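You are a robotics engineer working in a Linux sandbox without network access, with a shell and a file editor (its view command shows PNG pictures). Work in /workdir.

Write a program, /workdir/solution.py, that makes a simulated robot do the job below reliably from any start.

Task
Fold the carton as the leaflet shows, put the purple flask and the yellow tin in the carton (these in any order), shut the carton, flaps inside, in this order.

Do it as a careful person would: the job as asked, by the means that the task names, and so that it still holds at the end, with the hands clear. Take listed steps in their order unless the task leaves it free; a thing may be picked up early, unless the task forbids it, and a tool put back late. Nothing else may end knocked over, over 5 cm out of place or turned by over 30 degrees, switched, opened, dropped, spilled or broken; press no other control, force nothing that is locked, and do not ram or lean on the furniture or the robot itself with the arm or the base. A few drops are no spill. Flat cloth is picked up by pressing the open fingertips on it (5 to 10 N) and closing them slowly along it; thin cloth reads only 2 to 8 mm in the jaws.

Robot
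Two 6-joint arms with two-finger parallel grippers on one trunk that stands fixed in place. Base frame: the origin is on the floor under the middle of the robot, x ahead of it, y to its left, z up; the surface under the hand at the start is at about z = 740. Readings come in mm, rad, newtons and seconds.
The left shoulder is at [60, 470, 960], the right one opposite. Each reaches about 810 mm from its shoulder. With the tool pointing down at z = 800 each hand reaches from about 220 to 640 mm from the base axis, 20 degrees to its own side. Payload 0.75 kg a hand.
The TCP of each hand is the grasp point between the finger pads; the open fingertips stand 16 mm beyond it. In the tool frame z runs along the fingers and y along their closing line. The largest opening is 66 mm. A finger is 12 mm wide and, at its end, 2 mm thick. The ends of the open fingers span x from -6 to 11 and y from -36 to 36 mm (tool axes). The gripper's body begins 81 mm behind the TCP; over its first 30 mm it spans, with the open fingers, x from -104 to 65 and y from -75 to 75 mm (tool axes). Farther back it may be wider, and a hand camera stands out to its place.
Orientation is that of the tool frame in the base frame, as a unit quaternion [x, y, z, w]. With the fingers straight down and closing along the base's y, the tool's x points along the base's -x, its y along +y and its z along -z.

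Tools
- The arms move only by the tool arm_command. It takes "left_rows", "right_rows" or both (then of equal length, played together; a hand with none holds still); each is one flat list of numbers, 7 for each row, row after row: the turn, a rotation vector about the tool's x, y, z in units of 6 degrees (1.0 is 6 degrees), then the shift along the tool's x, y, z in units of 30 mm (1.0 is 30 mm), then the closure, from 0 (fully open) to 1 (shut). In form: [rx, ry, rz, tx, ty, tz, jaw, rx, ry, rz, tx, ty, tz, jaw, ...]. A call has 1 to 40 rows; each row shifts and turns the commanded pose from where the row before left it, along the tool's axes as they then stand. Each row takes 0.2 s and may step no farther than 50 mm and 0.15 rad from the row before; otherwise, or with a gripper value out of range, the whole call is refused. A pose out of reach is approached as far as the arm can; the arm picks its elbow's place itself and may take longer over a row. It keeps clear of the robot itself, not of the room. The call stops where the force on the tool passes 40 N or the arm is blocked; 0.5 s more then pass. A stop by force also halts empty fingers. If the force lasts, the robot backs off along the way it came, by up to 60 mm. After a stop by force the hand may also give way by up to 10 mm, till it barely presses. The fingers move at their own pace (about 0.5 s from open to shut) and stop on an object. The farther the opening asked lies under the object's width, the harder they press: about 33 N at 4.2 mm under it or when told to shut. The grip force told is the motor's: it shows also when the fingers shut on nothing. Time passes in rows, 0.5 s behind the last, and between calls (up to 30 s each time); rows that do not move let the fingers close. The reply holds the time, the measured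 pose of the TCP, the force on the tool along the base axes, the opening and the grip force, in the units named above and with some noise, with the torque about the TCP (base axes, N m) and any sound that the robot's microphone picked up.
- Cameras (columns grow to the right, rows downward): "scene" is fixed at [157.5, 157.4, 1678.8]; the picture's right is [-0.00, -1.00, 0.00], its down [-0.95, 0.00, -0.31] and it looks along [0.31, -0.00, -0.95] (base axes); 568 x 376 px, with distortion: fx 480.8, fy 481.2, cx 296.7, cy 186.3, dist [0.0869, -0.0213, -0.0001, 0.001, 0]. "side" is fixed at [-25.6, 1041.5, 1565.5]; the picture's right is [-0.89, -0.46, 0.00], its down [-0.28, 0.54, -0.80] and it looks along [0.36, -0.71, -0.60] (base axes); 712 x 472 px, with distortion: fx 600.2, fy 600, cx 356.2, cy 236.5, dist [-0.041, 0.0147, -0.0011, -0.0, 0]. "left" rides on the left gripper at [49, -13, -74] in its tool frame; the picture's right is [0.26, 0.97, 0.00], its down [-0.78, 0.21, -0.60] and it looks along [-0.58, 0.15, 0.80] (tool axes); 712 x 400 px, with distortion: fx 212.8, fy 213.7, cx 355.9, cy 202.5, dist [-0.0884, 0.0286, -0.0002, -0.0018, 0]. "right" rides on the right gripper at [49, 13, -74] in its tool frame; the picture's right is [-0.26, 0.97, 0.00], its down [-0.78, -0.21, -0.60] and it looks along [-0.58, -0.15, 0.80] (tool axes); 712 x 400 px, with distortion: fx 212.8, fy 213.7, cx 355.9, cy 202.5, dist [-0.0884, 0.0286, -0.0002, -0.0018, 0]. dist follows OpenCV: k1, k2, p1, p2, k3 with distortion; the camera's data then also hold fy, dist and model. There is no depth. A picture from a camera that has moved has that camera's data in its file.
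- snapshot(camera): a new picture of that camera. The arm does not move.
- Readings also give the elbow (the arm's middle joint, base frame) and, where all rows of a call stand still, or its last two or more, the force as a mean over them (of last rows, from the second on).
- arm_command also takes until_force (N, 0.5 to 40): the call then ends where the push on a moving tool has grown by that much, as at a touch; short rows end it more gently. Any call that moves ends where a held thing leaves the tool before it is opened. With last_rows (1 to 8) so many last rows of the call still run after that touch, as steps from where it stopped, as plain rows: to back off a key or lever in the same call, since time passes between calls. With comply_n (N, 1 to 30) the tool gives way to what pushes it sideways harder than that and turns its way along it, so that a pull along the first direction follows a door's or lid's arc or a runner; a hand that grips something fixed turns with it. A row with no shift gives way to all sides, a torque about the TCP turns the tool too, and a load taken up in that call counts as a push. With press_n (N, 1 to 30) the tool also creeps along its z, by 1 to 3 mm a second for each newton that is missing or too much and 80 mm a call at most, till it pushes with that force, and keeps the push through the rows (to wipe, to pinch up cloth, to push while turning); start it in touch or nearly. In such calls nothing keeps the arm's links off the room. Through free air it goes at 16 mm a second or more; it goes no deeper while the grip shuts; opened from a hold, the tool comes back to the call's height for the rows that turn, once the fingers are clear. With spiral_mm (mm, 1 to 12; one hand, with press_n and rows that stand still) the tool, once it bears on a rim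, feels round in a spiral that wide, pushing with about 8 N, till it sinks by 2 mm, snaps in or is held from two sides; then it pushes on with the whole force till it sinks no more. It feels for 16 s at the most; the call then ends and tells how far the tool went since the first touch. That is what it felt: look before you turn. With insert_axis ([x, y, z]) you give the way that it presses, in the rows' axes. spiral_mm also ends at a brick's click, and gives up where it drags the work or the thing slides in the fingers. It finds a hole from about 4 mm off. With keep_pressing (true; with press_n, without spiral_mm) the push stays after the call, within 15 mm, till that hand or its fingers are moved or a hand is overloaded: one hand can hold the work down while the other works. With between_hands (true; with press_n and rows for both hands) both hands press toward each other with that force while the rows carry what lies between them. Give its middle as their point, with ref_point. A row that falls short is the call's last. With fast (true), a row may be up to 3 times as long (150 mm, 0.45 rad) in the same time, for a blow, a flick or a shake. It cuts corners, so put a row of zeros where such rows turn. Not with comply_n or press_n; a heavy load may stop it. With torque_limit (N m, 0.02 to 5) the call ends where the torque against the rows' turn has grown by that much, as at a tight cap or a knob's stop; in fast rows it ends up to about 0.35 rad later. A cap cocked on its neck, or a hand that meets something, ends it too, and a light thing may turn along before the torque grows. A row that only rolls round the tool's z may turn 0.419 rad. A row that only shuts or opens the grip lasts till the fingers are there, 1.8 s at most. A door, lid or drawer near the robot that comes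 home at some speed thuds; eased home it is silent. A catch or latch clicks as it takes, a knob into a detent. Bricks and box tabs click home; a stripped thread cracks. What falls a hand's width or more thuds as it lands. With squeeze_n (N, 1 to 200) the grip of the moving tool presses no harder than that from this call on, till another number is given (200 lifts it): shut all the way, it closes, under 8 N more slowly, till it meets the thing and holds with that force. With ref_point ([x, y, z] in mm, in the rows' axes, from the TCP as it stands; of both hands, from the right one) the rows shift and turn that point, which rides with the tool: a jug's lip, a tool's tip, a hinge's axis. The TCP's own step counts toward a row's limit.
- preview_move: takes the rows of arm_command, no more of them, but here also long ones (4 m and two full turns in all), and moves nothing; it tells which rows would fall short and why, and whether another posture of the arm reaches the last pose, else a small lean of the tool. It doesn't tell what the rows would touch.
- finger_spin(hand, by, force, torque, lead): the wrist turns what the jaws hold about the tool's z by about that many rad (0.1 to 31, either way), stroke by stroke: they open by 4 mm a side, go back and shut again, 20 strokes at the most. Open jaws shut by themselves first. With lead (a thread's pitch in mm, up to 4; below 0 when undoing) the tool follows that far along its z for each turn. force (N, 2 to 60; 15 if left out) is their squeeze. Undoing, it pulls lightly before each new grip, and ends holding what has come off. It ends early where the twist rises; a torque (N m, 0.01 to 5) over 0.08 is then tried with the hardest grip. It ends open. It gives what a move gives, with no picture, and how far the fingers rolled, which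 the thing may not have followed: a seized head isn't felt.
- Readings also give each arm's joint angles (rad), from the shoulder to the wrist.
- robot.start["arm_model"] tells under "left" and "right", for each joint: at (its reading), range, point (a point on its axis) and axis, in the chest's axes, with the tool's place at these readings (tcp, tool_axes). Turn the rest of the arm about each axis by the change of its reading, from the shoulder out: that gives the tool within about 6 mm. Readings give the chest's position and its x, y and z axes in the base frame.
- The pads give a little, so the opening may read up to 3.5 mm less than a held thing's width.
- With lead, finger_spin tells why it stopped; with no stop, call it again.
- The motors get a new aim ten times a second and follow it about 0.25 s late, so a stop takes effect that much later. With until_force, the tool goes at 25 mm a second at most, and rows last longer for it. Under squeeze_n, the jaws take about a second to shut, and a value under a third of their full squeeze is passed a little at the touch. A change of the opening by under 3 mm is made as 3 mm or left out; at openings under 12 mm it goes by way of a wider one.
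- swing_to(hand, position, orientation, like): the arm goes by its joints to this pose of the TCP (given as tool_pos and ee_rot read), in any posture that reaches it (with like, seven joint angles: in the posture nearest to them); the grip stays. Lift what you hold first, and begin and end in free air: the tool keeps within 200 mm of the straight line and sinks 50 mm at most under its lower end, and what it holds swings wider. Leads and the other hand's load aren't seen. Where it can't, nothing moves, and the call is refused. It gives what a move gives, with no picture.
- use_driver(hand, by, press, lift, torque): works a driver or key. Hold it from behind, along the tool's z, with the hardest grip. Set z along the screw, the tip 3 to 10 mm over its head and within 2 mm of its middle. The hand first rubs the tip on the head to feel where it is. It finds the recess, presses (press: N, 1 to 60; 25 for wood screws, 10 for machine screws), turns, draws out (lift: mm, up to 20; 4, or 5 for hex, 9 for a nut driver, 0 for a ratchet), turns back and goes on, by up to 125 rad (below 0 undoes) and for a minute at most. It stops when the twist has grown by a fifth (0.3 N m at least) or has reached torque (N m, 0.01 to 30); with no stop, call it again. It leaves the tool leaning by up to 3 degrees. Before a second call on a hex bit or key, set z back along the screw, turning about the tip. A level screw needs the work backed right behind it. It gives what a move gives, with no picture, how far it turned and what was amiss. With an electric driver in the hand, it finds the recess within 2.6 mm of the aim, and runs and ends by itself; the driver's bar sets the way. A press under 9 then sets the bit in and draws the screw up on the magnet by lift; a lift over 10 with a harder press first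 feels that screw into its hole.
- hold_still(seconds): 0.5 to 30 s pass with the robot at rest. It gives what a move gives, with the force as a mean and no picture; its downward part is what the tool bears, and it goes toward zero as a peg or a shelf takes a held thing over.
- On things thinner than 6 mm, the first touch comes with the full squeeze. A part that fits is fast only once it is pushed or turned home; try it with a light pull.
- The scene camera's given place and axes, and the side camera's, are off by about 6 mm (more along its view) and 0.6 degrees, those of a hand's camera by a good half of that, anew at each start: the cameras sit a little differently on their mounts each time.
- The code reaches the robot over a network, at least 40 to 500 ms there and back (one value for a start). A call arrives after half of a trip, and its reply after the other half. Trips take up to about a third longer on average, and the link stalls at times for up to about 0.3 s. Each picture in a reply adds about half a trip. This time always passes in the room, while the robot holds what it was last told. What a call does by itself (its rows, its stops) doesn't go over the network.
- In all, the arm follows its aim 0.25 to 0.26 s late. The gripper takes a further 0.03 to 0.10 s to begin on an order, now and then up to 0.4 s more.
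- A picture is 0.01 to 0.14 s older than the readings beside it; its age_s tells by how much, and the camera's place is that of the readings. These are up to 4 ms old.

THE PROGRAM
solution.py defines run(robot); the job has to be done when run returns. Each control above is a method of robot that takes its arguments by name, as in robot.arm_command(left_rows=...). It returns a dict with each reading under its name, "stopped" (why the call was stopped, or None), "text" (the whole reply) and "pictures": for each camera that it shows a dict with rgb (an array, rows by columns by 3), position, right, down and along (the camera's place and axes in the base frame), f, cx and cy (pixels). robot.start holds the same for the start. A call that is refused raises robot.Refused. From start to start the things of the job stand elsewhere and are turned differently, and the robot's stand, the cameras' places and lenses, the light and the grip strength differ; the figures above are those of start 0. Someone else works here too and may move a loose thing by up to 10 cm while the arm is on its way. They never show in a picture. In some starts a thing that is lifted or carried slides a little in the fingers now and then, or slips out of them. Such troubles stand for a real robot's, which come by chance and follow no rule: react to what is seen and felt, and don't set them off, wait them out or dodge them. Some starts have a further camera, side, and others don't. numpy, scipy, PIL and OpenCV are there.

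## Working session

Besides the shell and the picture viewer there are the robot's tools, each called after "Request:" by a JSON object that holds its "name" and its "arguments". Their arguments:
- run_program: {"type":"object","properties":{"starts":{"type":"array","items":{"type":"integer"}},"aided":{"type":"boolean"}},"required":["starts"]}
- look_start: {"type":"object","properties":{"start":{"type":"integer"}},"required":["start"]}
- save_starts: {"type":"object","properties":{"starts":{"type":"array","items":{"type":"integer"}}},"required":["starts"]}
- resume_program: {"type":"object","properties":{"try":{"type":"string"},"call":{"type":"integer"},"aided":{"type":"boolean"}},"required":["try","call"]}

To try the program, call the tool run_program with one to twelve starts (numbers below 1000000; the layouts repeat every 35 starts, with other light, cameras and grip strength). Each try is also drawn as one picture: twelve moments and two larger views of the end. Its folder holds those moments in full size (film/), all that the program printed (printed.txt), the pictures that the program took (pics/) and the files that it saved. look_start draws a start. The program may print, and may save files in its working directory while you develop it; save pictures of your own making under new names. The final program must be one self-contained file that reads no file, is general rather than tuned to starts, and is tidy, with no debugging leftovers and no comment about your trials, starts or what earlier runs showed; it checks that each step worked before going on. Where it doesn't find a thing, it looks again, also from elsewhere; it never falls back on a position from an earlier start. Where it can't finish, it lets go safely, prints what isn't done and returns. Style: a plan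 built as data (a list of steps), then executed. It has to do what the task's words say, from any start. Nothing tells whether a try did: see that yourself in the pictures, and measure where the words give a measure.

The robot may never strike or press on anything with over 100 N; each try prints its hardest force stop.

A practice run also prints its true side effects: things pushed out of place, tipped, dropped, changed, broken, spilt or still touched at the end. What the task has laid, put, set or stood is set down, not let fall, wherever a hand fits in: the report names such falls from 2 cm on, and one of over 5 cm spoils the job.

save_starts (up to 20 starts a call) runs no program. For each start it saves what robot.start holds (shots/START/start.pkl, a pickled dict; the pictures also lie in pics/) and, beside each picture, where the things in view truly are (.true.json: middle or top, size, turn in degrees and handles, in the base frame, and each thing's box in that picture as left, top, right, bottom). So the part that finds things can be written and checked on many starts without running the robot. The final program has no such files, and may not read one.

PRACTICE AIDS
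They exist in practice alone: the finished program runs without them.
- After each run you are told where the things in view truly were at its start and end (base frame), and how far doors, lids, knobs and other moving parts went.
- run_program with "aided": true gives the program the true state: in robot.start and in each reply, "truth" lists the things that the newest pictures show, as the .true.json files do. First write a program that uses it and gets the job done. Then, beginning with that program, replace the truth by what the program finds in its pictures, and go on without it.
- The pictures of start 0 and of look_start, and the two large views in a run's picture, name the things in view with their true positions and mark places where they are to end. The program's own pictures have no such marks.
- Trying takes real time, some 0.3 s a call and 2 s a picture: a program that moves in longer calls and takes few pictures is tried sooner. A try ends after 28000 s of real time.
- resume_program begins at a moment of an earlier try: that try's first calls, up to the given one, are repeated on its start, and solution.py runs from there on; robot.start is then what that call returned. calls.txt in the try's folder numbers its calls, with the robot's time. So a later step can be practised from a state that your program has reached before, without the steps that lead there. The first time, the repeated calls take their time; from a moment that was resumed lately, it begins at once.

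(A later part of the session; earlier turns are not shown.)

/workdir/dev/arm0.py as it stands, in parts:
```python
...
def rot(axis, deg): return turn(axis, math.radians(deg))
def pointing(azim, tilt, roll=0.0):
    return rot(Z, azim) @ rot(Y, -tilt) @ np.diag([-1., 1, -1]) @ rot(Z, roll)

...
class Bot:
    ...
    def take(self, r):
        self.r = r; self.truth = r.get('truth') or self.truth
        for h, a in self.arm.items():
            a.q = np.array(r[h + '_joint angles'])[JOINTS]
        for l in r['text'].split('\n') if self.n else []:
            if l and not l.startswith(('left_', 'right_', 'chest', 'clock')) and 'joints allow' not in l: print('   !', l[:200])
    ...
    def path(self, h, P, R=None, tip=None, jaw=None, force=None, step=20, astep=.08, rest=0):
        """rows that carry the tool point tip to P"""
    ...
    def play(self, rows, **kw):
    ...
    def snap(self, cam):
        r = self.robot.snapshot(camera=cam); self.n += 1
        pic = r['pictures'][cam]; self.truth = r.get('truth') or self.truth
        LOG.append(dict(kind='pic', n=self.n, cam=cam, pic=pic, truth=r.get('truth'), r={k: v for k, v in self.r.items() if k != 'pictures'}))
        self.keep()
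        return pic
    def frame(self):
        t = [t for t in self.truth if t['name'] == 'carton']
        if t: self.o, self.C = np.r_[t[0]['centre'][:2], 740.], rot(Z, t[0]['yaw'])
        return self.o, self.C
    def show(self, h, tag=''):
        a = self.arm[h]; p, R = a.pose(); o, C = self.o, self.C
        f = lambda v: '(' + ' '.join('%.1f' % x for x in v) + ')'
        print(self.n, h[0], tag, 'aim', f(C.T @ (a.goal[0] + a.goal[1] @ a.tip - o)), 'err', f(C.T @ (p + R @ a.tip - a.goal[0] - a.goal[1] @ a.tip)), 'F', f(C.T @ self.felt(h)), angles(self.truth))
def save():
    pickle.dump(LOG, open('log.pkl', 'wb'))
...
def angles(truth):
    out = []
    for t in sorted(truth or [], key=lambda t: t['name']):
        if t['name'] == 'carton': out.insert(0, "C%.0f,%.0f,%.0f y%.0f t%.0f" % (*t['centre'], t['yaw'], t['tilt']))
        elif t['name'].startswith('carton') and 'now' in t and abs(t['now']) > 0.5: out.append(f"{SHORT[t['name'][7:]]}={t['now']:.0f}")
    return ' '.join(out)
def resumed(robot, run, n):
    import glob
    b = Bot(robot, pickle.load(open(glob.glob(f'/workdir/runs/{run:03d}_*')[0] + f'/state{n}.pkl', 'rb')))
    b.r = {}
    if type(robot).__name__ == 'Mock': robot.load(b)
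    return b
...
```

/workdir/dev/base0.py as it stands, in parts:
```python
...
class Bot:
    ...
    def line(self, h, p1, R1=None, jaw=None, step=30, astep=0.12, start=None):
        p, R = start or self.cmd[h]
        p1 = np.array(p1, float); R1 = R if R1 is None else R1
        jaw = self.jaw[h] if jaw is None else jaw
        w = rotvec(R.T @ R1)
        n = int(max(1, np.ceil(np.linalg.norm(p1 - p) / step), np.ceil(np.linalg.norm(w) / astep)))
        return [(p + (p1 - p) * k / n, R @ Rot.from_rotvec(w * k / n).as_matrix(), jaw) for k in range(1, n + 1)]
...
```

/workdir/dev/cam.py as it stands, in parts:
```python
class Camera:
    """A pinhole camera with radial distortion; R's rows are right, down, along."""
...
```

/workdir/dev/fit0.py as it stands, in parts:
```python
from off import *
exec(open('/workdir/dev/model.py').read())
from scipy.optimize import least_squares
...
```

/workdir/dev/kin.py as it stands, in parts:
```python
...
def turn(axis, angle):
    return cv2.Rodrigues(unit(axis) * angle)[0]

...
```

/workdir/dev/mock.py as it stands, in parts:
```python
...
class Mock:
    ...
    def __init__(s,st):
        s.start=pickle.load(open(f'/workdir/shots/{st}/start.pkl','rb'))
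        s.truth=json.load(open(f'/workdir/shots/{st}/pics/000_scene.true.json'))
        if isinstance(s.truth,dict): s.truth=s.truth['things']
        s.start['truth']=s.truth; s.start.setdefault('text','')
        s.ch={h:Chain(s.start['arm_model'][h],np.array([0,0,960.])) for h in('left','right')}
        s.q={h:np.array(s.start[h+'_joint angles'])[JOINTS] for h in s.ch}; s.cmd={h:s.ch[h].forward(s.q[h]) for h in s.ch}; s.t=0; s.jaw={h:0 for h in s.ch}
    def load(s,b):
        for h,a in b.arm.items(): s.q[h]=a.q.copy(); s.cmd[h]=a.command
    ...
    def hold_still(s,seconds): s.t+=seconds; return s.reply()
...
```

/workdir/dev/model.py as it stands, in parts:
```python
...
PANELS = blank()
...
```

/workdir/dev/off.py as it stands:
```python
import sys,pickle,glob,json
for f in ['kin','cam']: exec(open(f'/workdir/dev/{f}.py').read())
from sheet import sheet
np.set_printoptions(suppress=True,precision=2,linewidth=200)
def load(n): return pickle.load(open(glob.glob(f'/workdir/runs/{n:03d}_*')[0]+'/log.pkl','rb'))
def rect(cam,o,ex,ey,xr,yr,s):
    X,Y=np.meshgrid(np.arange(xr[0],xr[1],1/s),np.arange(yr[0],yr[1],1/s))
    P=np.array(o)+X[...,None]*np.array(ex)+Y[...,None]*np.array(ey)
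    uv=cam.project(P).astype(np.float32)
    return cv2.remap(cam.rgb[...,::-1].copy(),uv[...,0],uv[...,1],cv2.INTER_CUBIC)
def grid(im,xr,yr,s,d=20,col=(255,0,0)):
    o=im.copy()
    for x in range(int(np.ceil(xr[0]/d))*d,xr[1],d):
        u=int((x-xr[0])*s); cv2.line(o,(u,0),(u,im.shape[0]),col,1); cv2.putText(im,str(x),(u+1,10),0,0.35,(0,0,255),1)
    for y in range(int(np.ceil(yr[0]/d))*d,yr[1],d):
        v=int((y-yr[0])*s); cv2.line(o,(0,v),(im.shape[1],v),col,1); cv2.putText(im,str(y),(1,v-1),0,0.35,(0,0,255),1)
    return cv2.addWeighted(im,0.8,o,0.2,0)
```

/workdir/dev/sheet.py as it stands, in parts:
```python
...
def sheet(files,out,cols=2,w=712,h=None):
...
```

Request:
{"name": "resume_program", "arguments": {"try": "011_start4", "call": 16, "aided": true}}

```text
start 4: the program ran to its end; ended at 75 s after 15 calls; force stops 0; side effects: kit box is still touched; picture: runs/013_start4/film.png
truly, at the start (base frame, mm): carton middle [344.0, -38.0, 741.0], turned 6.0 degrees; purple flask middle [524.0, 21.0, 753.0], turned 123.0 degrees; carton inside top [344.0, -36.0, 743.0], turned 6.0 degrees; yellow tin middle [525.0, -186.0, 753.0], turned -146.0 degrees; carton lid middle [324.0, 142.0, 741.0], turned to 0.0 degrees (shut 90.0, open 0.0); carton back wall middle [334.0, 55.0, 741.0], turned to -0.0 degrees (shut 90.0, open 0.0); carton right lid wing middle [414.0, 155.0, 741.0], turned to 0.0 degrees (shut 90.0, open 0.0); carton left lid wing middle [233.0, 135.0, 741.0], turned to 0.0 degrees (shut 90.0, open 0.0); carton right back ear middle [434.0, 65.0, 741.0], turned to 0.0 degrees (shut 90.0, open 0.0); carton lid flap middle [314.0, 225.0, 741.0], turned to 0.0 degrees (shut 90.0, open 0.0); carton inner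 wall middle [360.0, -175.0, 741.0], turned to 0.0 degrees (shut 90.0, open 0.0); carton left back ear middle [234.0, 43.0, 741.0], turned to 0.0 degrees (shut 90.0, open 0.0); carton wall top middle [357.0, -153.0, 741.0], turned to 0.0 degrees (shut 90.0, open 0.0); carton front wall middle [355.0, -130.0, 741.0], turned to -0.0 degrees (shut 90.0, open 0.0); carton left front ear middle [255.0, -143.0, 741.0], turned to 0.0 degrees (shut 90.0, open 0.0); battery cell middle [350.0, -372.0, 752.0], turned -90.0 degrees
truly, at the end (base frame, mm): carton middle [339.0, -44.0, 741.0], turned 4.0 degrees; purple flask middle [524.0, 21.0, 753.0], turned 123.0 degrees; carton inside top [339.0, -42.0, 743.0], turned 4.0 degrees; yellow tin middle [525.0, -186.0, 753.0], turned -146.0 degrees; carton right side middle [435.0, -38.0, 754.0], turned to 41.6 degrees (shut 90.0, open 0.0); carton back wall middle [333.0, 50.0, 741.0], turned to 0.2 degrees (shut 90.0, open 0.0); carton right front ear middle [440.0, -132.0, 754.0], turned to -0.0 degrees (shut 90.0, open 0.0); carton left back ear middle [233.0, 43.0, 742.0], turned to 0.6 degrees (shut 90.0, open 0.0); carton left side middle [239.0, -50.0, 742.0], turned to 0.2 degrees (shut 90.0, open 0.0); carton right back ear middle [429.0, 55.0, 754.0], turned to 0.1 degrees (shut 90.0, open 0.0); carton front wall middle [345.0, -137.0, 742.0], turned to -0.0 degrees (shut 90.0, open 0.0); carton lid middle [328.0, 137.0, 742.0], turned to -0.1 degrees (shut 90.0, open 0.0); carton wall top middle [346.0, -159.0, 742.0], turned to -0.0 degrees (shut 90.0, open 0.0); carton inner wall middle [348.0, -181.0, 742.0], turned to -0.0 degrees (shut 90.0, open 0.0); carton left lid wing middle [237.0, 134.0, 742.0], turned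 to -0.0 degrees (shut 90.0, open 0.0); carton left front ear middle [245.0, -144.0, 742.0], turned to -0.0 degrees (shut 90.0, open 0.0)
truly, parts that move: carton lid turns from 90 (shut) to 0 (open) degrees: 0 at the start, -0.1 to 0 on the way, -0.1 at the end; carton back wall turns from 90 (shut) to 0 (open) degrees: -0 at the start, -0 to 0.2 on the way, 0.2 at the end; carton right lid wing turns from 90 (shut) to 0 (open) degrees: 0 at the start, 0 to 0 on the way, 0 at the end; carton left lid wing turns from 90 (shut) to 0 (open) degrees: 0 at the start, 0 to 0 on the way, -0 at the end; carton right back ear turns from 90 (shut) to 0 (open) degrees: 0 at the start, 0 to 0.1 on the way, 0.1 at the end; carton lid flap turns from 90 (shut) to 0 (open) degrees: 0 at the start, 0 to 0 on the way, 0 at the end; carton inner wall turns from 90 (shut) to 0 (open) degrees: 0 at the start, 0 to 0 on the way, -0 at the end; carton left back ear turns from 90 (shut) to 0 (open) degrees: 0 at the start, 0 to 0.6 on the way, 0.6 at the end
18 r  aim (124.0 -25.0 4.0) err (-0.1 -0.1 1.6) F (0.5 0.4 -0.9) C340,-43,741 y3 t0 s+=24
19 r  aim (100.0 -25.0 20.9) err (-1.0 1.3 -0.5) F (-3.3 -2.6 4.0) C340,-43,741 y3 t0 s+=59
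20 r  aim (82.9 -25.0 27.4) err (0.3 1.0 -0.4) F (-4.7 -3.2 4.0) C339,-43,741 y3 t0 s+=86
21 r free aim (118.0 -25.0 24.0) err (0.1 -1.2 0.5) F (0.5 0.7 -0.5) C339,-43,741 y3 t0 s+=42
22 r  aim (73.9 -25.0 26.3) err (7.7 -0.1 11.8) F (-3.4 1.3 -7.6) C339,-43,741 y3 t0 s+=89
23 r free aim (118.0 -25.0 24.0) err (0.8 -0.9 1.1) F (0.9 1.3 -1.9) C339,-43,741 y3 t0 s+=44
24 r  aim (73.9 -25.0 26.3) err (6.9 -0.1 12.5) F (-0.6 3.8 -11.5) C339,-43,741 y3 t0 be-=1 s+=89
24 r later aim (73.9 -25.0 26.3) err (4.7 0.4 12.2) F (-0.2 3.2 -10.5) C339,-43,741 y3 t0 be-=1 s+=88
25 r free aim (118.0 -25.0 24.0) err (1.0 -1.7 1.4) F (-0.5 0.3 0.3) C339,-43,741 y3 t0 be-=1 s+=41
26 r  aim (67.7 -25.0 23.5) err (8.6 0.1 15.2) F (-1.0 3.8 -13.2) C339,-43,741 y3 t0 be-=1 s+=94
28 r free aim (118.0 -25.0 24.0) err (1.3 -1.5 0.5) F (-0.5 0.3 0.2) C339,-43,741 y4 t0 be-=1 s+=42
29 r later aim (118.0 -25.0 24.0) err (2.6 -1.7 0.3) F (-0.3 0.9 -1.1) C339,-44,741 y4 t0 be-=1 s+=42
```

```bash
cd /workdir; ls runs/013_start4/film runs/013_start4/pics; python3 dev/sheet.py 13 '*' 2 712 1 99
```

```text
runs/013_start4/film:
00_21s.png
01_24s.png
02_24s.png
03_30s.png
04_36s.png
05_43s.png
06_43s.png
07_53s.png
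08_60s.png
09_75s.png
10_75s.png
11_75s.png

runs/013_start4/pics:
022_scene.json
022_scene.png
038_side.json
038_side.png
040_right.json
040_right.png
['022_scene.png', '038_side.png', '040_right.png']
```

View /workdir/tmp/s.png

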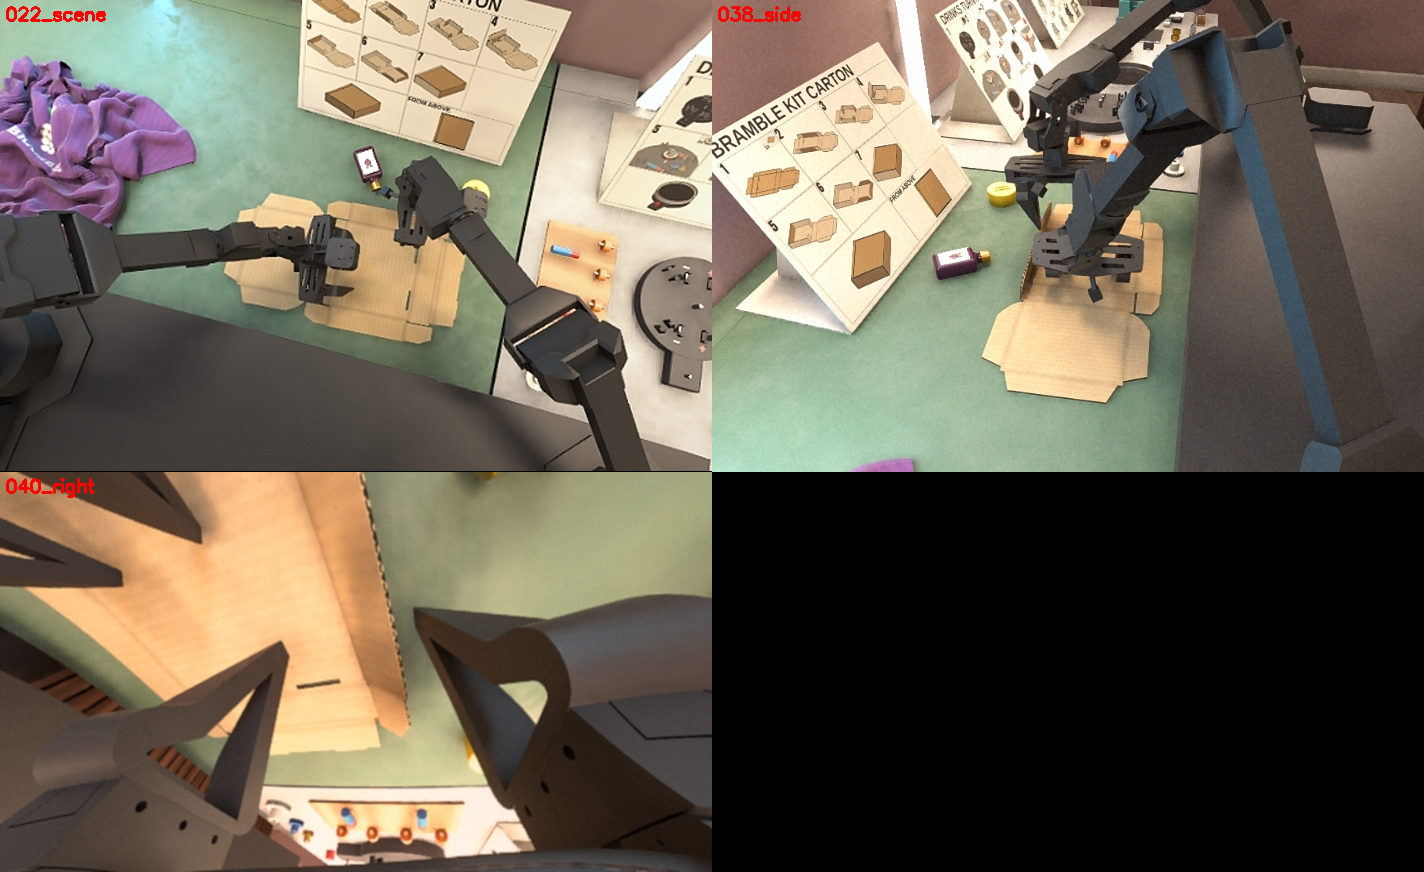

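```bash
cd /workdir/dev; cat > e6.py <<'E'
def run(robot):
    b = resumed(robot, 11, 16); b.snap('scene'); o, C = b.frame()
    W = lambda *P: b.o + b.C @ np.array(P, float)
    try:
        y = -30
        RR = C @ rot(Y, 6) @ pointing(90, 5, 180)
        def at(th, r=24):
            c, s = np.cos(np.radians(th)), np.sin(np.radians(th))
            return W(81.5 + 38 * c + 1.4 * s - 2 * s, y, max(1, 38 * s - 14)) if th <= 85 else W(81.5 + r * c + 1.4 * s, y, 1.4 + r * s - 1.4 * c)
        def arc(th, pre=0, tan=3):
            c, s = np.cos(np.radians(th)), np.sin(np.radians(th))
            return b.path('right', at(th), force=C @ (pre * np.array([-c, 0, -s]) + tan * np.array([-s, 0, c])), step=4)
        def sweep(a, z, tan=3):
            b.play({'right': sum([arc(t, 4 if t < 50 and z > a else 0, tan) for t in np.linspace(a, z, int(abs(z - a) / 8) + 2)], [])}); b.show('right', z)
        b.play({'right': b.path('right', W(124, y, 4), RR, step=5)})
        sweep(24, 90, 4); sweep(90, 105, 5); sweep(105, 30, 0)
        sweep(30, 120, 5); sweep(120, 40, 0)
        sweep(40, 140, 6); sweep(140, 50, 0)
        sweep(50, 160, 7); b.snap('right'); sweep(160, 60, 0)
        sweep(60, 180, 8); b.snap('side'); sweep(180, 70, 0)
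        b.take(robot.hold_still(seconds=15)); b.show('right', 'later')
    finally:
        save()
E
cat kin.py arm0.py e6.py > ../solution.py; python3 mock.py 4 | grep -i -E "mock|error"
```

```text
mock time 66.80000000000001
```

Request:
{"name": "resume_program", "arguments": {"try": "011_start4", "call": 16, "aided": true}}

```text
start 4: the program ran to its end; ended at 90 s after 16 calls; force stops 0; side effects: kit box is still touched; picture: runs/014_start4/film.png
truly, at the start (base frame, mm): carton middle [344.0, -38.0, 741.0], turned 6.0 degrees; purple flask middle [524.0, 21.0, 753.0], turned 123.0 degrees; carton inside top [344.0, -36.0, 743.0], turned 6.0 degrees; yellow tin middle [525.0, -186.0, 753.0], turned -146.0 degrees; carton lid middle [324.0, 142.0, 741.0], turned to 0.0 degrees (shut 90.0, open 0.0); carton back wall middle [334.0, 55.0, 741.0], turned to -0.0 degrees (shut 90.0, open 0.0); carton right lid wing middle [414.0, 155.0, 741.0], turned to 0.0 degrees (shut 90.0, open 0.0); carton left lid wing middle [233.0, 135.0, 741.0], turned to 0.0 degrees (shut 90.0, open 0.0); carton right back ear middle [434.0, 65.0, 741.0], turned to 0.0 degrees (shut 90.0, open 0.0); carton lid flap middle [314.0, 225.0, 741.0], turned to 0.0 degrees (shut 90.0, open 0.0); carton inner wall middle [360.0, -175.0, 741.0], turned to 0.0 degrees (shut 90.0, open 0.0); carton left back ear middle [234.0, 43.0, 741.0], turned to 0.0 degrees (shut 90.0, open 0.0); carton wall top middle [357.0, -153.0, 741.0], turned to 0.0 degrees (shut 90.0, open 0.0); carton front wall middle [355.0, -130.0, 741.0], turned to -0.0 degrees (shut 90.0, open 0.0); carton left front ear middle [255.0, -143.0, 741.0], turned to 0.0 degrees (shut 90.0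, open 0.0); battery cell middle [350.0, -372.0, 752.0], turned -90.0 degrees
truly, at the end (base frame, mm): carton middle [339.0, -44.0, 741.0], turned 3.0 degrees; purple flask middle [524.0, 21.0, 753.0], turned 123.0 degrees; carton inside top [339.0, -42.0, 743.0], turned 3.0 degrees; yellow tin middle [525.0, -186.0, 753.0], turned -146.0 degrees; carton right side middle [423.0, -39.0, 760.0], turned to 81.4 degrees (shut 90.0, open 0.0); carton back wall middle [333.0, 49.0, 741.0], turned to 0.2 degrees (shut 90.0, open 0.0); carton right front ear middle [431.0, -133.0, 760.0], turned to -5.6 degrees (shut 90.0, open 0.0); carton front wall middle [344.0, -137.0, 742.0], turned to -0.0 degrees (shut 90.0, open 0.0); carton left back ear middle [233.0, 42.0, 742.0], turned to 0.6 degrees (shut 90.0, open 0.0); carton left side middle [238.0, -50.0, 742.0], turned to 0.2 degrees (shut 90.0, open 0.0); carton right back ear middle [420.0, 53.0, 760.0], turned to -5.5 degrees (shut 90.0, open 0.0); carton wall top middle [346.0, -159.0, 742.0], turned to -0.0 degrees (shut 90.0, open 0.0); carton inner wall middle [347.0, -181.0, 742.0], turned to -0.0 degrees (shut 90.0, open 0.0); carton lid middle [328.0, 137.0, 742.0], turned to -0.2 degrees (shut 90.0, open 0.0); carton left lid wing middle [237.0, 134.0, 742.0], turned to -0.0 degrees (shut 90.0, open 0.0); carton left front ear middle [244.0, -144.0, 742.0], turned to -0.0 degrees (shut 90.0, open 0.0)
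truly, parts that move: carton lid turns from 90 (shut) to 0 (open) degrees: 0 at the start, -0.2 to 0 on the way, -0.2 at the end; carton back wall turns from 90 (shut) to 0 (open) degrees: -0 at the start, -0 to 0.2 on the way, 0.2 at the end; carton right lid wing turns from 90 (shut) to 0 (open) degrees: 0 at the start, 0 to 0 on the way, 0 at the end; carton left lid wing turns from 90 (shut) to 0 (open) degrees: 0 at the start, 0 to 0 on the way, -0 at the end; carton right back ear turns from 90 (shut) to 0 (open) degrees: 0 at the start, -16.5 to 0.1 on the way, -5.5 at the end; carton lid flap turns from 90 (shut) to 0 (open) degrees: 0 at the start, 0 to 0 on the way, 0 at the end; carton inner wall turns from 90 (shut) to 0 (open) degrees: 0 at the start, 0 to 0 on the way, -0 at the end; carton left back ear turns from 90 (shut) to 0 (open) degrees: 0 at the start, 0 to 0.6 on the way, 0.6 at the end
19 r 90 aim (82.9 -30.0 25.4) err (-2.5 2.3 1.1) F (-4.3 -2.3 1.7) C339,-43,741 y3 t0 s+=92
20 r 105 aim (76.6 -30.0 24.9) err (-1.7 1.8 0.9) F (-4.3 -1.0 -1.4) C339,-43,741 y3 t0 s+=105
21 r 30 aim (114.1 -30.0 5.0) err (0.5 -0.8 0.7) F (0.6 0.9 -1.2) C339,-43,741 y3 t0 s+=53
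22 r 120 aim (70.7 -30.0 22.9) err (-1.7 0.9 1.5) F (-2.8 0.5 -4.1) C339,-43,741 y3 t0 s+=118
23 r 40 aim (110.2 -30.0 10.4) err (1.5 0.1 1.1) F (-0.7 -0.0 -0.4) C339,-44,741 y3 t0 be-=1 s+=60
24 r 140 aim (64.0 -30.0 17.9) err (-0.3 1.6 2.2) F (-3.9 -1.0 -5.2) C339,-44,741 y3 t0 be-=1 s+=134
25 r 50 aim (105.5 -30.0 15.1) err (1.2 -1.4 0.4) F (-1.2 -0.2 1.0) C339,-44,741 y3 t0 be-=1 s+=69
26 r 160 aim (59.4 -30.0 10.9) err (2.0 2.7 7.0) F (-2.4 -0.2 -10.7) C339,-44,741 y3 t0 be-=1 be+=-7 fe+=-7 s+=139
28 r 60 aim (100.0 -30.0 18.9) err (1.4 -1.5 0.6) F (-1.1 0.2 0.7) C339,-44,741 y3 t0 be-=1 s+=77
29 r 180 aim (57.5 -30.0 2.8) err (4.7 2.9 13.0) F (1.7 2.8 -18.6) C339,-44,741 y3 t0 be-=1 be+=-16 fe+=-16 s+=142
31 r 70 aim (93.9 -30.0 21.7) err (1.1 -1.4 0.7) F (-1.6 -0.7 1.7) C339,-44,741 y3 t0 be-=1 be+=-6 fe+=-6 s+=81
31 r later aim (93.9 -30.0 21.7) err (2.3 -1.7 -0.6) F (-2.0 -0.6 1.8) C339,-44,741 y3 t0 be-=1 be+=-6 fe+=-6 s+=81
```

```bash
cd /workdir/dev; python3 - <<'E'
s=open('e6.py').read()
i=s.index("        sweep(24, 90, 4)"); j=s.index("    finally")
s=s[:i]+"""        sweep(24, 120, 5); sweep(120, 40, 0)
        sweep(40, 120, 5); b.take(robot.hold_still(seconds=20)); b.show('right', 'held'); sweep(120, 40, 0)
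        for k in range(2): sweep(40, 120, 5); sweep(120, 45, 0)
        sweep(45, 135, 6); sweep(135, 50, 0)
        sweep(50, 145, 10); sweep(145, 60, 0)
        sweep(60, 145, 10); b.take(robot.hold_still(seconds=10)); b.show('right', 'held'); sweep(145, 60, 0)
        sweep(60, 145, 10); sweep(145, 150, 25); sweep(150, 145, 8); sweep(145, 65, 0)
"""+s[j:]
open('e6.py','w').write(s)
s=open('arm0.py').read()
s=s.replace("""{t['now']:.0f}""","""{t['now']:.1f}""").replace("abs(t['now']) > 0.5","abs(t['now']) > 1.5")
open('arm0.py','w').write(s)
E
cat kin.py arm0.py e6.py > ../solution.py; python3 mock.py 4 | grep -i -E "mock|error"
```

```text
mock time 109.40000000000003
```

Request:
{"name": "resume_program", "arguments": {"try": "011_start4", "call": 16, "aided": true}}

```text
start 4: the program ran to its end; ended at 132 s after 22 calls; force stops 0; side effects: kit box is still touched; picture: runs/015_start4/film.png
truly, at the start (base frame, mm): carton middle [344.0, -38.0, 741.0], turned 6.0 degrees; purple flask middle [524.0, 21.0, 753.0], turned 123.0 degrees; carton inside top [344.0, -36.0, 743.0], turned 6.0 degrees; yellow tin middle [525.0, -186.0, 753.0], turned -146.0 degrees; carton lid middle [324.0, 142.0, 741.0], turned to 0.0 degrees (shut 90.0, open 0.0); carton back wall middle [334.0, 55.0, 741.0], turned to -0.0 degrees (shut 90.0, open 0.0); carton right lid wing middle [414.0, 155.0, 741.0], turned to 0.0 degrees (shut 90.0, open 0.0); carton left lid wing middle [233.0, 135.0, 741.0], turned to 0.0 degrees (shut 90.0, open 0.0); carton right back ear middle [434.0, 65.0, 741.0], turned to 0.0 degrees (shut 90.0, open 0.0); carton lid flap middle [314.0, 225.0, 741.0], turned to 0.0 degrees (shut 90.0, open 0.0); carton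 inner wall middle [360.0, -175.0, 741.0], turned to 0.0 degrees (shut 90.0, open 0.0); carton left back ear middle [234.0, 43.0, 741.0], turned to 0.0 degrees (shut 90.0, open 0.0); carton wall top middle [357.0, -153.0, 741.0], turned to 0.0 degrees (shut 90.0, open 0.0); carton front wall middle [355.0, -130.0, 741.0], turned to -0.0 degrees (shut 90.0, open 0.0); carton left front ear middle [255.0, -143.0, 741.0], turned to 0.0 degrees (shut 90.0, open 0.0); battery cell middle [350.0, -372.0, 752.0], turned -90.0 degrees
truly, at the end (base frame, mm): carton middle [335.0, -46.0, 741.0], turned 2.0 degrees; purple flask middle [524.0, 21.0, 753.0], turned 123.0 degrees; carton inside top [335.0, -44.0, 743.0], turned 2.0 degrees; yellow tin middle [525.0, -186.0, 753.0], turned -146.0 degrees; carton right side middle [418.0, -43.0, 761.0], turned to 85.5 degrees (shut 90.0, open 0.0); carton back wall middle [332.0, 47.0, 742.0], turned to 0.3 degrees (shut 90.0, open 0.0); carton right front ear middle [427.0, -136.0, 760.0], turned to -13.6 degrees (shut 90.0, open 0.0); carton left back ear middle [232.0, 43.0, 742.0], turned to 0.7 degrees (shut 90.0, open 0.0); carton left side middle [235.0, -50.0, 742.0], turned to 0.2 degrees (shut 90.0, open 0.0); carton right back ear middle [420.0, 49.0, 760.0], turned to -13.6 degrees (shut 90.0, open 0.0); carton front wall middle [339.0, -139.0, 742.0], turned to 0.3 degrees (shut 90.0, open 0.0); carton wall top middle [340.0, -161.0, 742.0], turned to -0.0 degrees (shut 90.0, open 0.0); carton lid middle [329.0, 135.0, 742.0], turned to -0.3 degrees (shut 90.0, open 0.0); carton inner wall middle [340.0, -183.0, 742.0], turned to -0.0 degrees (shut 90.0, open 0.0); carton left lid wing middle [237.0, 134.0, 742.0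], turned to 0.0 degrees (shut 90.0, open 0.0); carton left front ear middle [238.0, -144.0, 742.0], turned to -0.0 degrees (shut 90.0, open 0.0)
truly, parts that move: carton lid turns from 90 (shut) to 0 (open) degrees: 0 at the start, -0.3 to 0 on the way, -0.3 at the end; carton back wall turns from 90 (shut) to 0 (open) degrees: -0 at the start, -0 to 0.3 on the way, 0.3 at the end; carton right lid wing turns from 90 (shut) to 0 (open) degrees: 0 at the start, 0 to 0 on the way, 0 at the end; carton left lid wing turns from 90 (shut) to 0 (open) degrees: 0 at the start, 0 to 0 on the way, 0 at the end; carton right back ear turns from 90 (shut) to 0 (open) degrees: 0 at the start, -24.7 to 0.1 on the way, -13.6 at the end; carton lid flap turns from 90 (shut) to 0 (open) degrees: 0 at the start, 0 to 0 on the way, 0 at the end; carton inner wall turns from 90 (shut) to 0 (open) degrees: 0 at the start, 0 to 0 on the way, -0 at the end; carton left back ear turns from 90 (shut) to 0 (open) degrees: 0 at the start, 0 to 0.7 on the way, 0.7 at the end
19 r 120 aim (70.7 -30.0 22.9) err (-3.3 1.5 0.7) F (-3.1 -0.8 -2.3) C339,-43,741 y3 t0 s+=120.2
20 r 40 aim (110.2 -30.0 10.4) err (1.0 -1.3 0.4) F (0.2 1.0 -0.8) C339,-43,741 y3 t0 s+=60.9
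21 r 120 aim (70.7 -30.0 22.9) err (-1.6 1.2 0.5) F (-3.8 -0.6 -2.4) C339,-43,741 y3 t0 s+=118.1
21 r held aim (70.7 -30.0 22.9) err (-3.7 0.5 2.4) F (-2.1 0.6 -3.9) C339,-44,741 y3 t0 s+=120.8
22 r 40 aim (110.2 -30.0 10.4) err (0.6 -1.2 -0.3) F (-0.8 -0.2 1.0) C339,-44,741 y3 t0 s+=71.6
23 r 120 aim (70.7 -30.0 22.9) err (-3.0 1.9 1.2) F (-2.7 -0.4 -3.5) C339,-44,741 y3 t0 s+=119.9
24 r 45 aim (107.9 -30.0 12.9) err (0.8 0.4 0.5) F (0.2 0.3 -1.2) C339,-44,741 y3 t0 s+=71.6
25 r 120 aim (70.7 -30.0 22.9) err (-3.6 1.3 0.4) F (-3.0 -0.7 -2.1) C339,-44,741 y3 t0 s+=120.9
26 r 45 aim (107.9 -30.0 12.9) err (1.4 -0.7 1.0) F (0.2 1.0 -1.4) C339,-44,741 y3 t0 s+=71.6
27 r 135 aim (65.5 -30.0 19.4) err (-3.8 1.4 0.8) F (-2.0 0.1 -5.4) C339,-44,741 y3 t0 s+=134.0
28 r 50 aim (105.5 -30.0 15.1) err (1.0 -0.3 0.4) F (0.4 0.7 -1.3) C339,-44,741 y3 t0 s+=74.6
29 r 145 aim (62.6 -30.0 16.3) err (-2.8 3.2 5.0) F (-3.4 -0.0 -11.8) C339,-44,741 y3 t0 be+=-4.7 fe+=-4.7 s+=137.2
30 r 60 aim (100.0 -30.0 18.9) err (2.4 -1.7 0.8) F (0.5 1.9 -2.4) C339,-44,741 y3 t0 s+=78.3
31 r 145 aim (62.6 -30.0 16.3) err (-2.8 3.1 3.7) F (-2.6 0.7 -12.6) C339,-44,741 y3 t0 be+=-4.6 fe+=-4.7 s+=137.1
31 r held aim (62.6 -30.0 16.3) err (-3.9 2.2 3.9) F (-2.3 1.1 -12.3) C338,-45,741 y3 t0 be+=-7.5 fe+=-7.5 s+=137.8
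32 r 60 aim (100.0 -30.0 18.9) err (1.7 -0.8 1.7) F (-0.4 0.6 -1.0) C338,-45,741 y3 t0 s+=82.1
33 r 145 aim (62.6 -30.0 16.3) err (-3.3 3.6 3.9) F (-3.0 0.1 -11.8) C338,-45,741 y3 t0 be+=-4.4 fe+=-4.4 s+=137.0
34 r 150 aim (61.4 -30.0 14.6) err (-8.0 1.5 2.1) F (-8.1 0.8 -23.7) C335,-46,741 y2 t0 be+=-24.7 fe+=-24.8 s+=146.1
35 r 145 aim (62.6 -30.0 16.3) err (-5.1 1.6 4.5) F (0.5 2.7 -12.5) C335,-46,741 y2 t0 be+=-13.6 fe+=-13.6 s+=135.0
36 r 65 aim (97.0 -30.0 20.4) err (2.3 -0.5 2.0) F (-0.4 0.9 -1.7) C335,-46,741 y2 t0 be+=-13.6 fe+=-13.6 s+=85.5
```

```bash
cd /workdir/dev
cat > lay.py <<'E'
from off import *
exec(open('/workdir/dev/model.py').read())
ims=[]
for st in range(20):
    d=pickle.load(open(f'/workdir/shots/{st}/start.pkl','rb'));cam=Camera(d['pictures']['scene'])
    T={}
    for f in glob.glob(f'/workdir/shots/{st}/pics/*.true.json'):
        t=json.load(open(f)); t=t if isinstance(t,list) else t['things']
        for x in t: T[x['name']]=x
    s=.4
    im=rect(cam,[720,500,740],[0,-1,0],[-1,0,0],(0,950),(0,620),s)
    px=lambda P:np.round(np.c_[(500-P[:,1])*s,(720-P[:,0])*s]).astype(np.int32)
    c=T['carton'];C=turn([0,0,1],np.radians(c['yaw']+1e-6))[:2,:2]
    for n,p in PANELS.items(): cv2.polylines(im,[px(np.array(p[3])@C.T+c['centre'][:2])],True,(0,0,255),1)
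    for n in('purple flask','yellow tin'):
        if n in T:
            t=T[n];a,b=np.array(t['size'][:2])/2;C=turn([0,0,1],np.radians(t['yaw']+1e-6))[:2,:2]
            cv2.polylines(im,[px(np.array([(a,b),(a,-b),(-a,-b),(-a,b)])@C.T+t['centre'][:2])],True,(255,0,0),1)
    cv2.line(im,(0,int(542*s)),(999,int(542*s)),(0,255,255),1);cv2.line(im,(200,0),(200,999),(255,255,0),1)
    cv2.putText(im,'%d: %d %d %d'%(st,*c['centre'][:2],c['yaw']),(3,243),0,.5,(255,255,255),1)
    ims.append(im)
sheet(ims,'/workdir/tmp/s.png',4,380)
E
python3 lay.py
```

```text
(no output)
```

View /workdir/tmp/s.png

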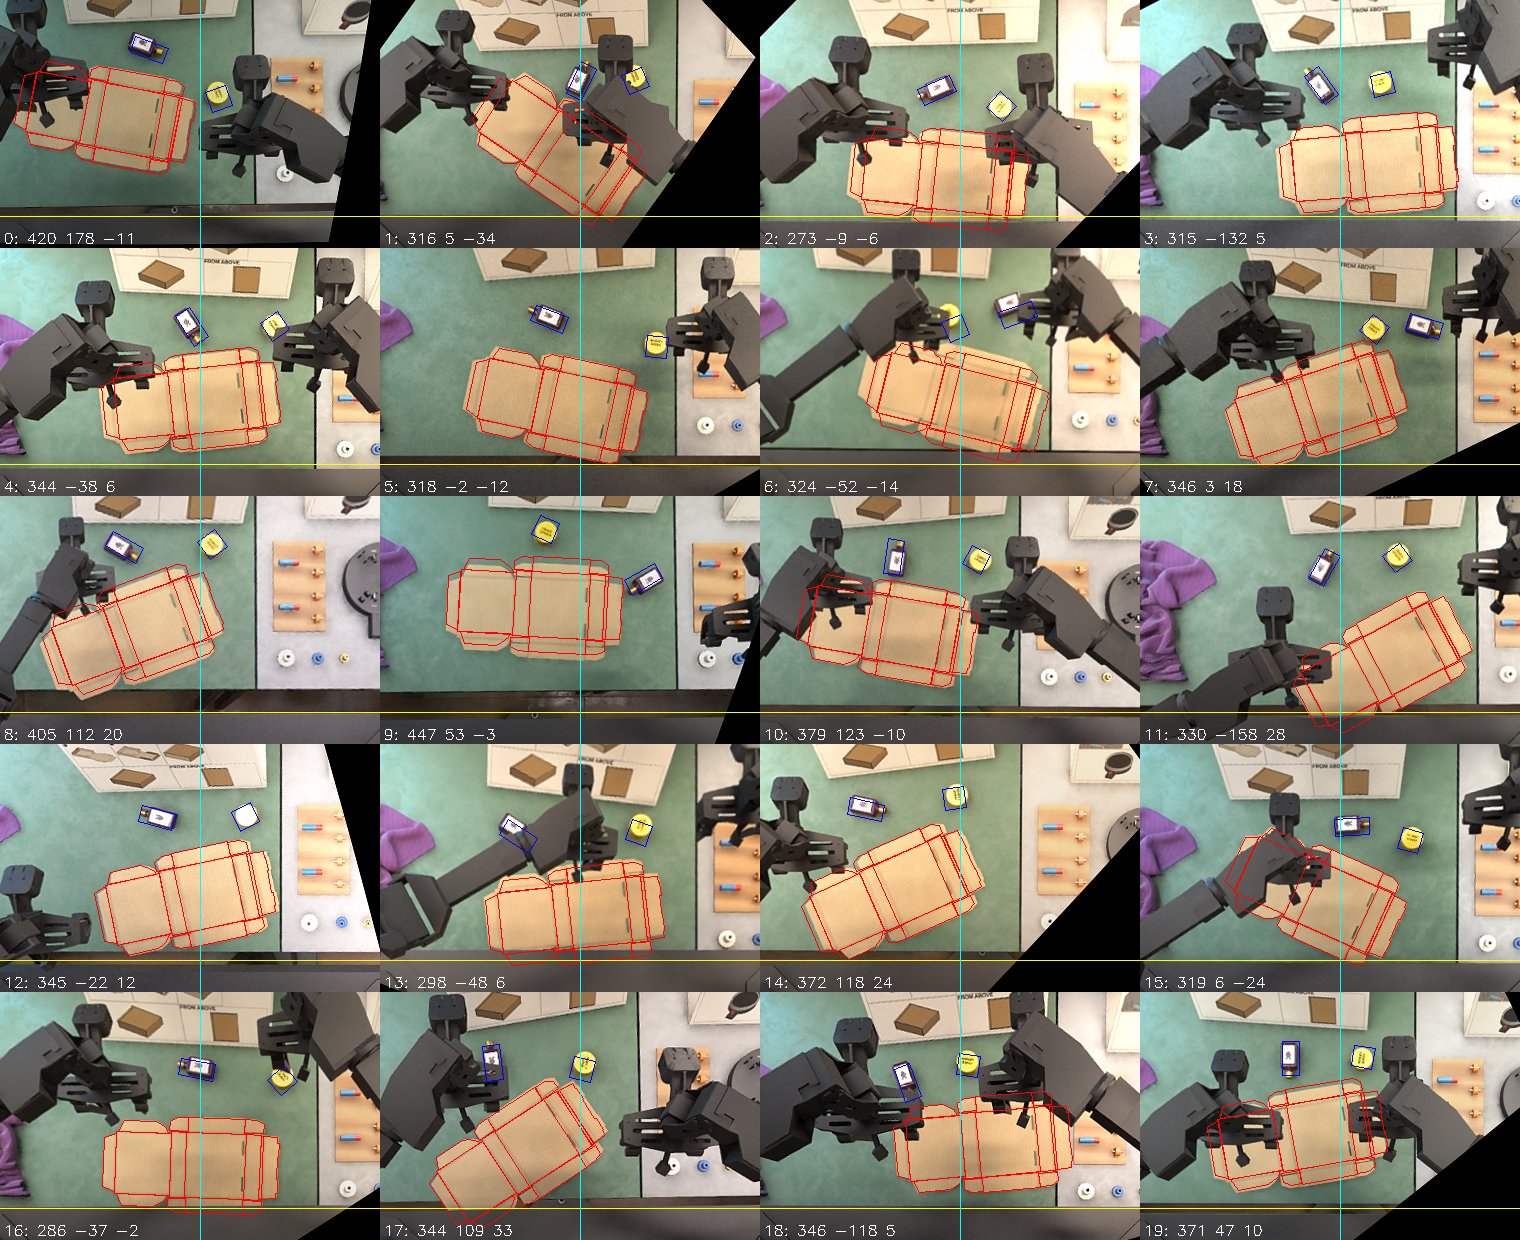

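```bash
cd /workdir/dev; python3 - <<'E'
from off import *
for n in (11,15):
  for e in load(n):
    if e['kind']=='move':
        r=e['r']; print(n,e['n'],[ (np.round(r[h+'_wrist_force']).astype(int).tolist(),int(np.linalg.norm(r[h+'_wrist_force'])),np.round(r[h+'_joint angles'][5],2)) for h in('left','right')]) if n==11 or e['n']>32 else 0
d=pickle.load(open('/workdir/shots/0/start.pkl','rb'));print(np.array(d['arm_model']['left']['range']).round(2).tolist());print(np.array(d['arm_model']['left']['point']).round(0).tolist())
for st in range(20):
    T={}
    for f in glob.glob(f'/workdir/shots/{st}/pics/*.true.json'):
        t=json.load(open(f)); t=t if isinstance(t,list) else t['things']
        for x in t: T[x['name']]=x
    print(st,[(T[n]['centre'][:2],int(min(np.hypot(T[n]['centre'][0]-60,T[n]['centre'][1]-s*470) for s in(1,-1)))) for n in('purple flask','yellow tin') if n in T],end='; ')
E
```

```text
11 3 [([-4, 8, 7], 11, np.float64(0.34)), ([-14, -15, 4], 20, np.float64(1.35))]
11 5 [([2, -5, 22], 22, np.float64(0.33)), ([6, 6, 9], 12, np.float64(1.29))]
11 6 [([-9, 2, 27], 28, np.float64(0.33)), ([29, 14, -4], 32, np.float64(1.29))]
11 7 [([-8, 2, 27], 27, np.float64(0.33)), ([28, 14, -6], 31, np.float64(1.29))]
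11 8 [([-9, 2, 27], 28, np.float64(0.33)), ([29, 13, -8], 32, np.float64(1.29))]
11 9 [([-10, 2, 26], 28, np.float64(0.33)), ([28, 14, -7], 32, np.float64(1.29))]
11 10 [([-9, 1, 27], 28, np.float64(0.33)), ([28, 14, -7], 31, np.float64(1.28))]
11 11 [([-10, 1, 27], 28, np.float64(0.33)), ([28, 15, -5], 31, np.float64(1.27))]
11 12 [([-9, 1, 27], 28, np.float64(0.33)), ([27, 14, -1], 30, np.float64(1.25))]
11 13 [([-10, 1, 27], 28, np.float64(0.33)), ([24, 11, -1], 26, np.float64(1.26))]
11 14 [([-9, 1, 26], 27, np.float64(0.33)), ([23, 11, 2], 25, np.float64(1.26))]
11 16 [([1, 5, 29], 29, np.float64(0.32)), ([-9, -8, 3], 13, np.float64(1.29))]
15 33 [([-3, 2, 27], 26, np.float64(0.32)), ([17, 15, 2], 23, np.float64(1.04))]
15 34 [([-2, 2, 25], 25, np.float64(0.32)), ([22, 15, 17], 31, np.float64(1.04))]
15 35 [([-4, 2, 26], 26, np.float64(0.32)), ([-4, -6, 1], 6, np.float64(1.05))]
15 36 [([-3, 2, 27], 27, np.float64(0.32)), ([-13, -12, 2], 18, np.float64(1.14))]
[[-3.05, 3.05], [-1.82, 1.22], [0.0, 0.0], [0.03, 3.11], [-3.05, 3.05], [-1.83, 2.2], [-3.05, 3.05]]
[[60.0, 470.0, -48.0], [60.0, 470.0, 0.0], [60.0, 470.0, 0.0], [100.0, 446.0, 302.0], [273.0, 346.0, 306.0], [359.0, 295.0, 307.0], [358.0, 296.0, 202.0]]
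0 [([596.0, 128.0], 635), ([474.0, -46.0], 592)]; 1 [([518.0, -2.0], 654), ([519.0, -137.0], 567)]; 2 [([495.0, 59.0], 598), ([454.0, -102.0], 539)]; 3 [([508.0, 47.0], 616), ([510.0, -106.0], 578)]; 4 [([524.0, 21.0], 645), ([525.0, -186.0], 544)]; 5 [([543.0, 77.0], 622), ([474.0, -191.0], 499)]; 6 [([554.0, -144.0], 591), ([520.0, 12.0], 649)]; 7 [([525.0, -210.0], 532), ([518.0, -86.0], 597)]; 8 [([593.0, 190.0], 602), ([600.0, -30.0], 696)]; 9 [([513.0, -157.0], 550), ([638.0, 87.0], 693)]; 10 [([568.0, 166.0], 592), ([562.0, -40.0], 660)]; 11 [([542.0, 40.0], 645), ([566.0, -143.0], 602)]; 12 [([536.0, 108.0], 598), ([539.0, -113.0], 597)]; 13 [([490.0, 155.0], 533), ([498.0, -147.0], 544)]; 14 [([557.0, 236.0], 549), ([585.0, 15.0], 694)]; 15 [([514.0, -29.0], 632), ([479.0, -175.0], 512)]; 16 [([527.0, 8.0], 656), ([499.0, -205.0], 512)]; 17 [([544.0, 219.0], 545), ([527.0, -5.0], 659)]; 18 [([494.0, 132.0], 550), ([538.0, -21.0], 655)]; 19 [([555.0, 123.0], 604), ([558.0, -57.0], 646)]; 
```

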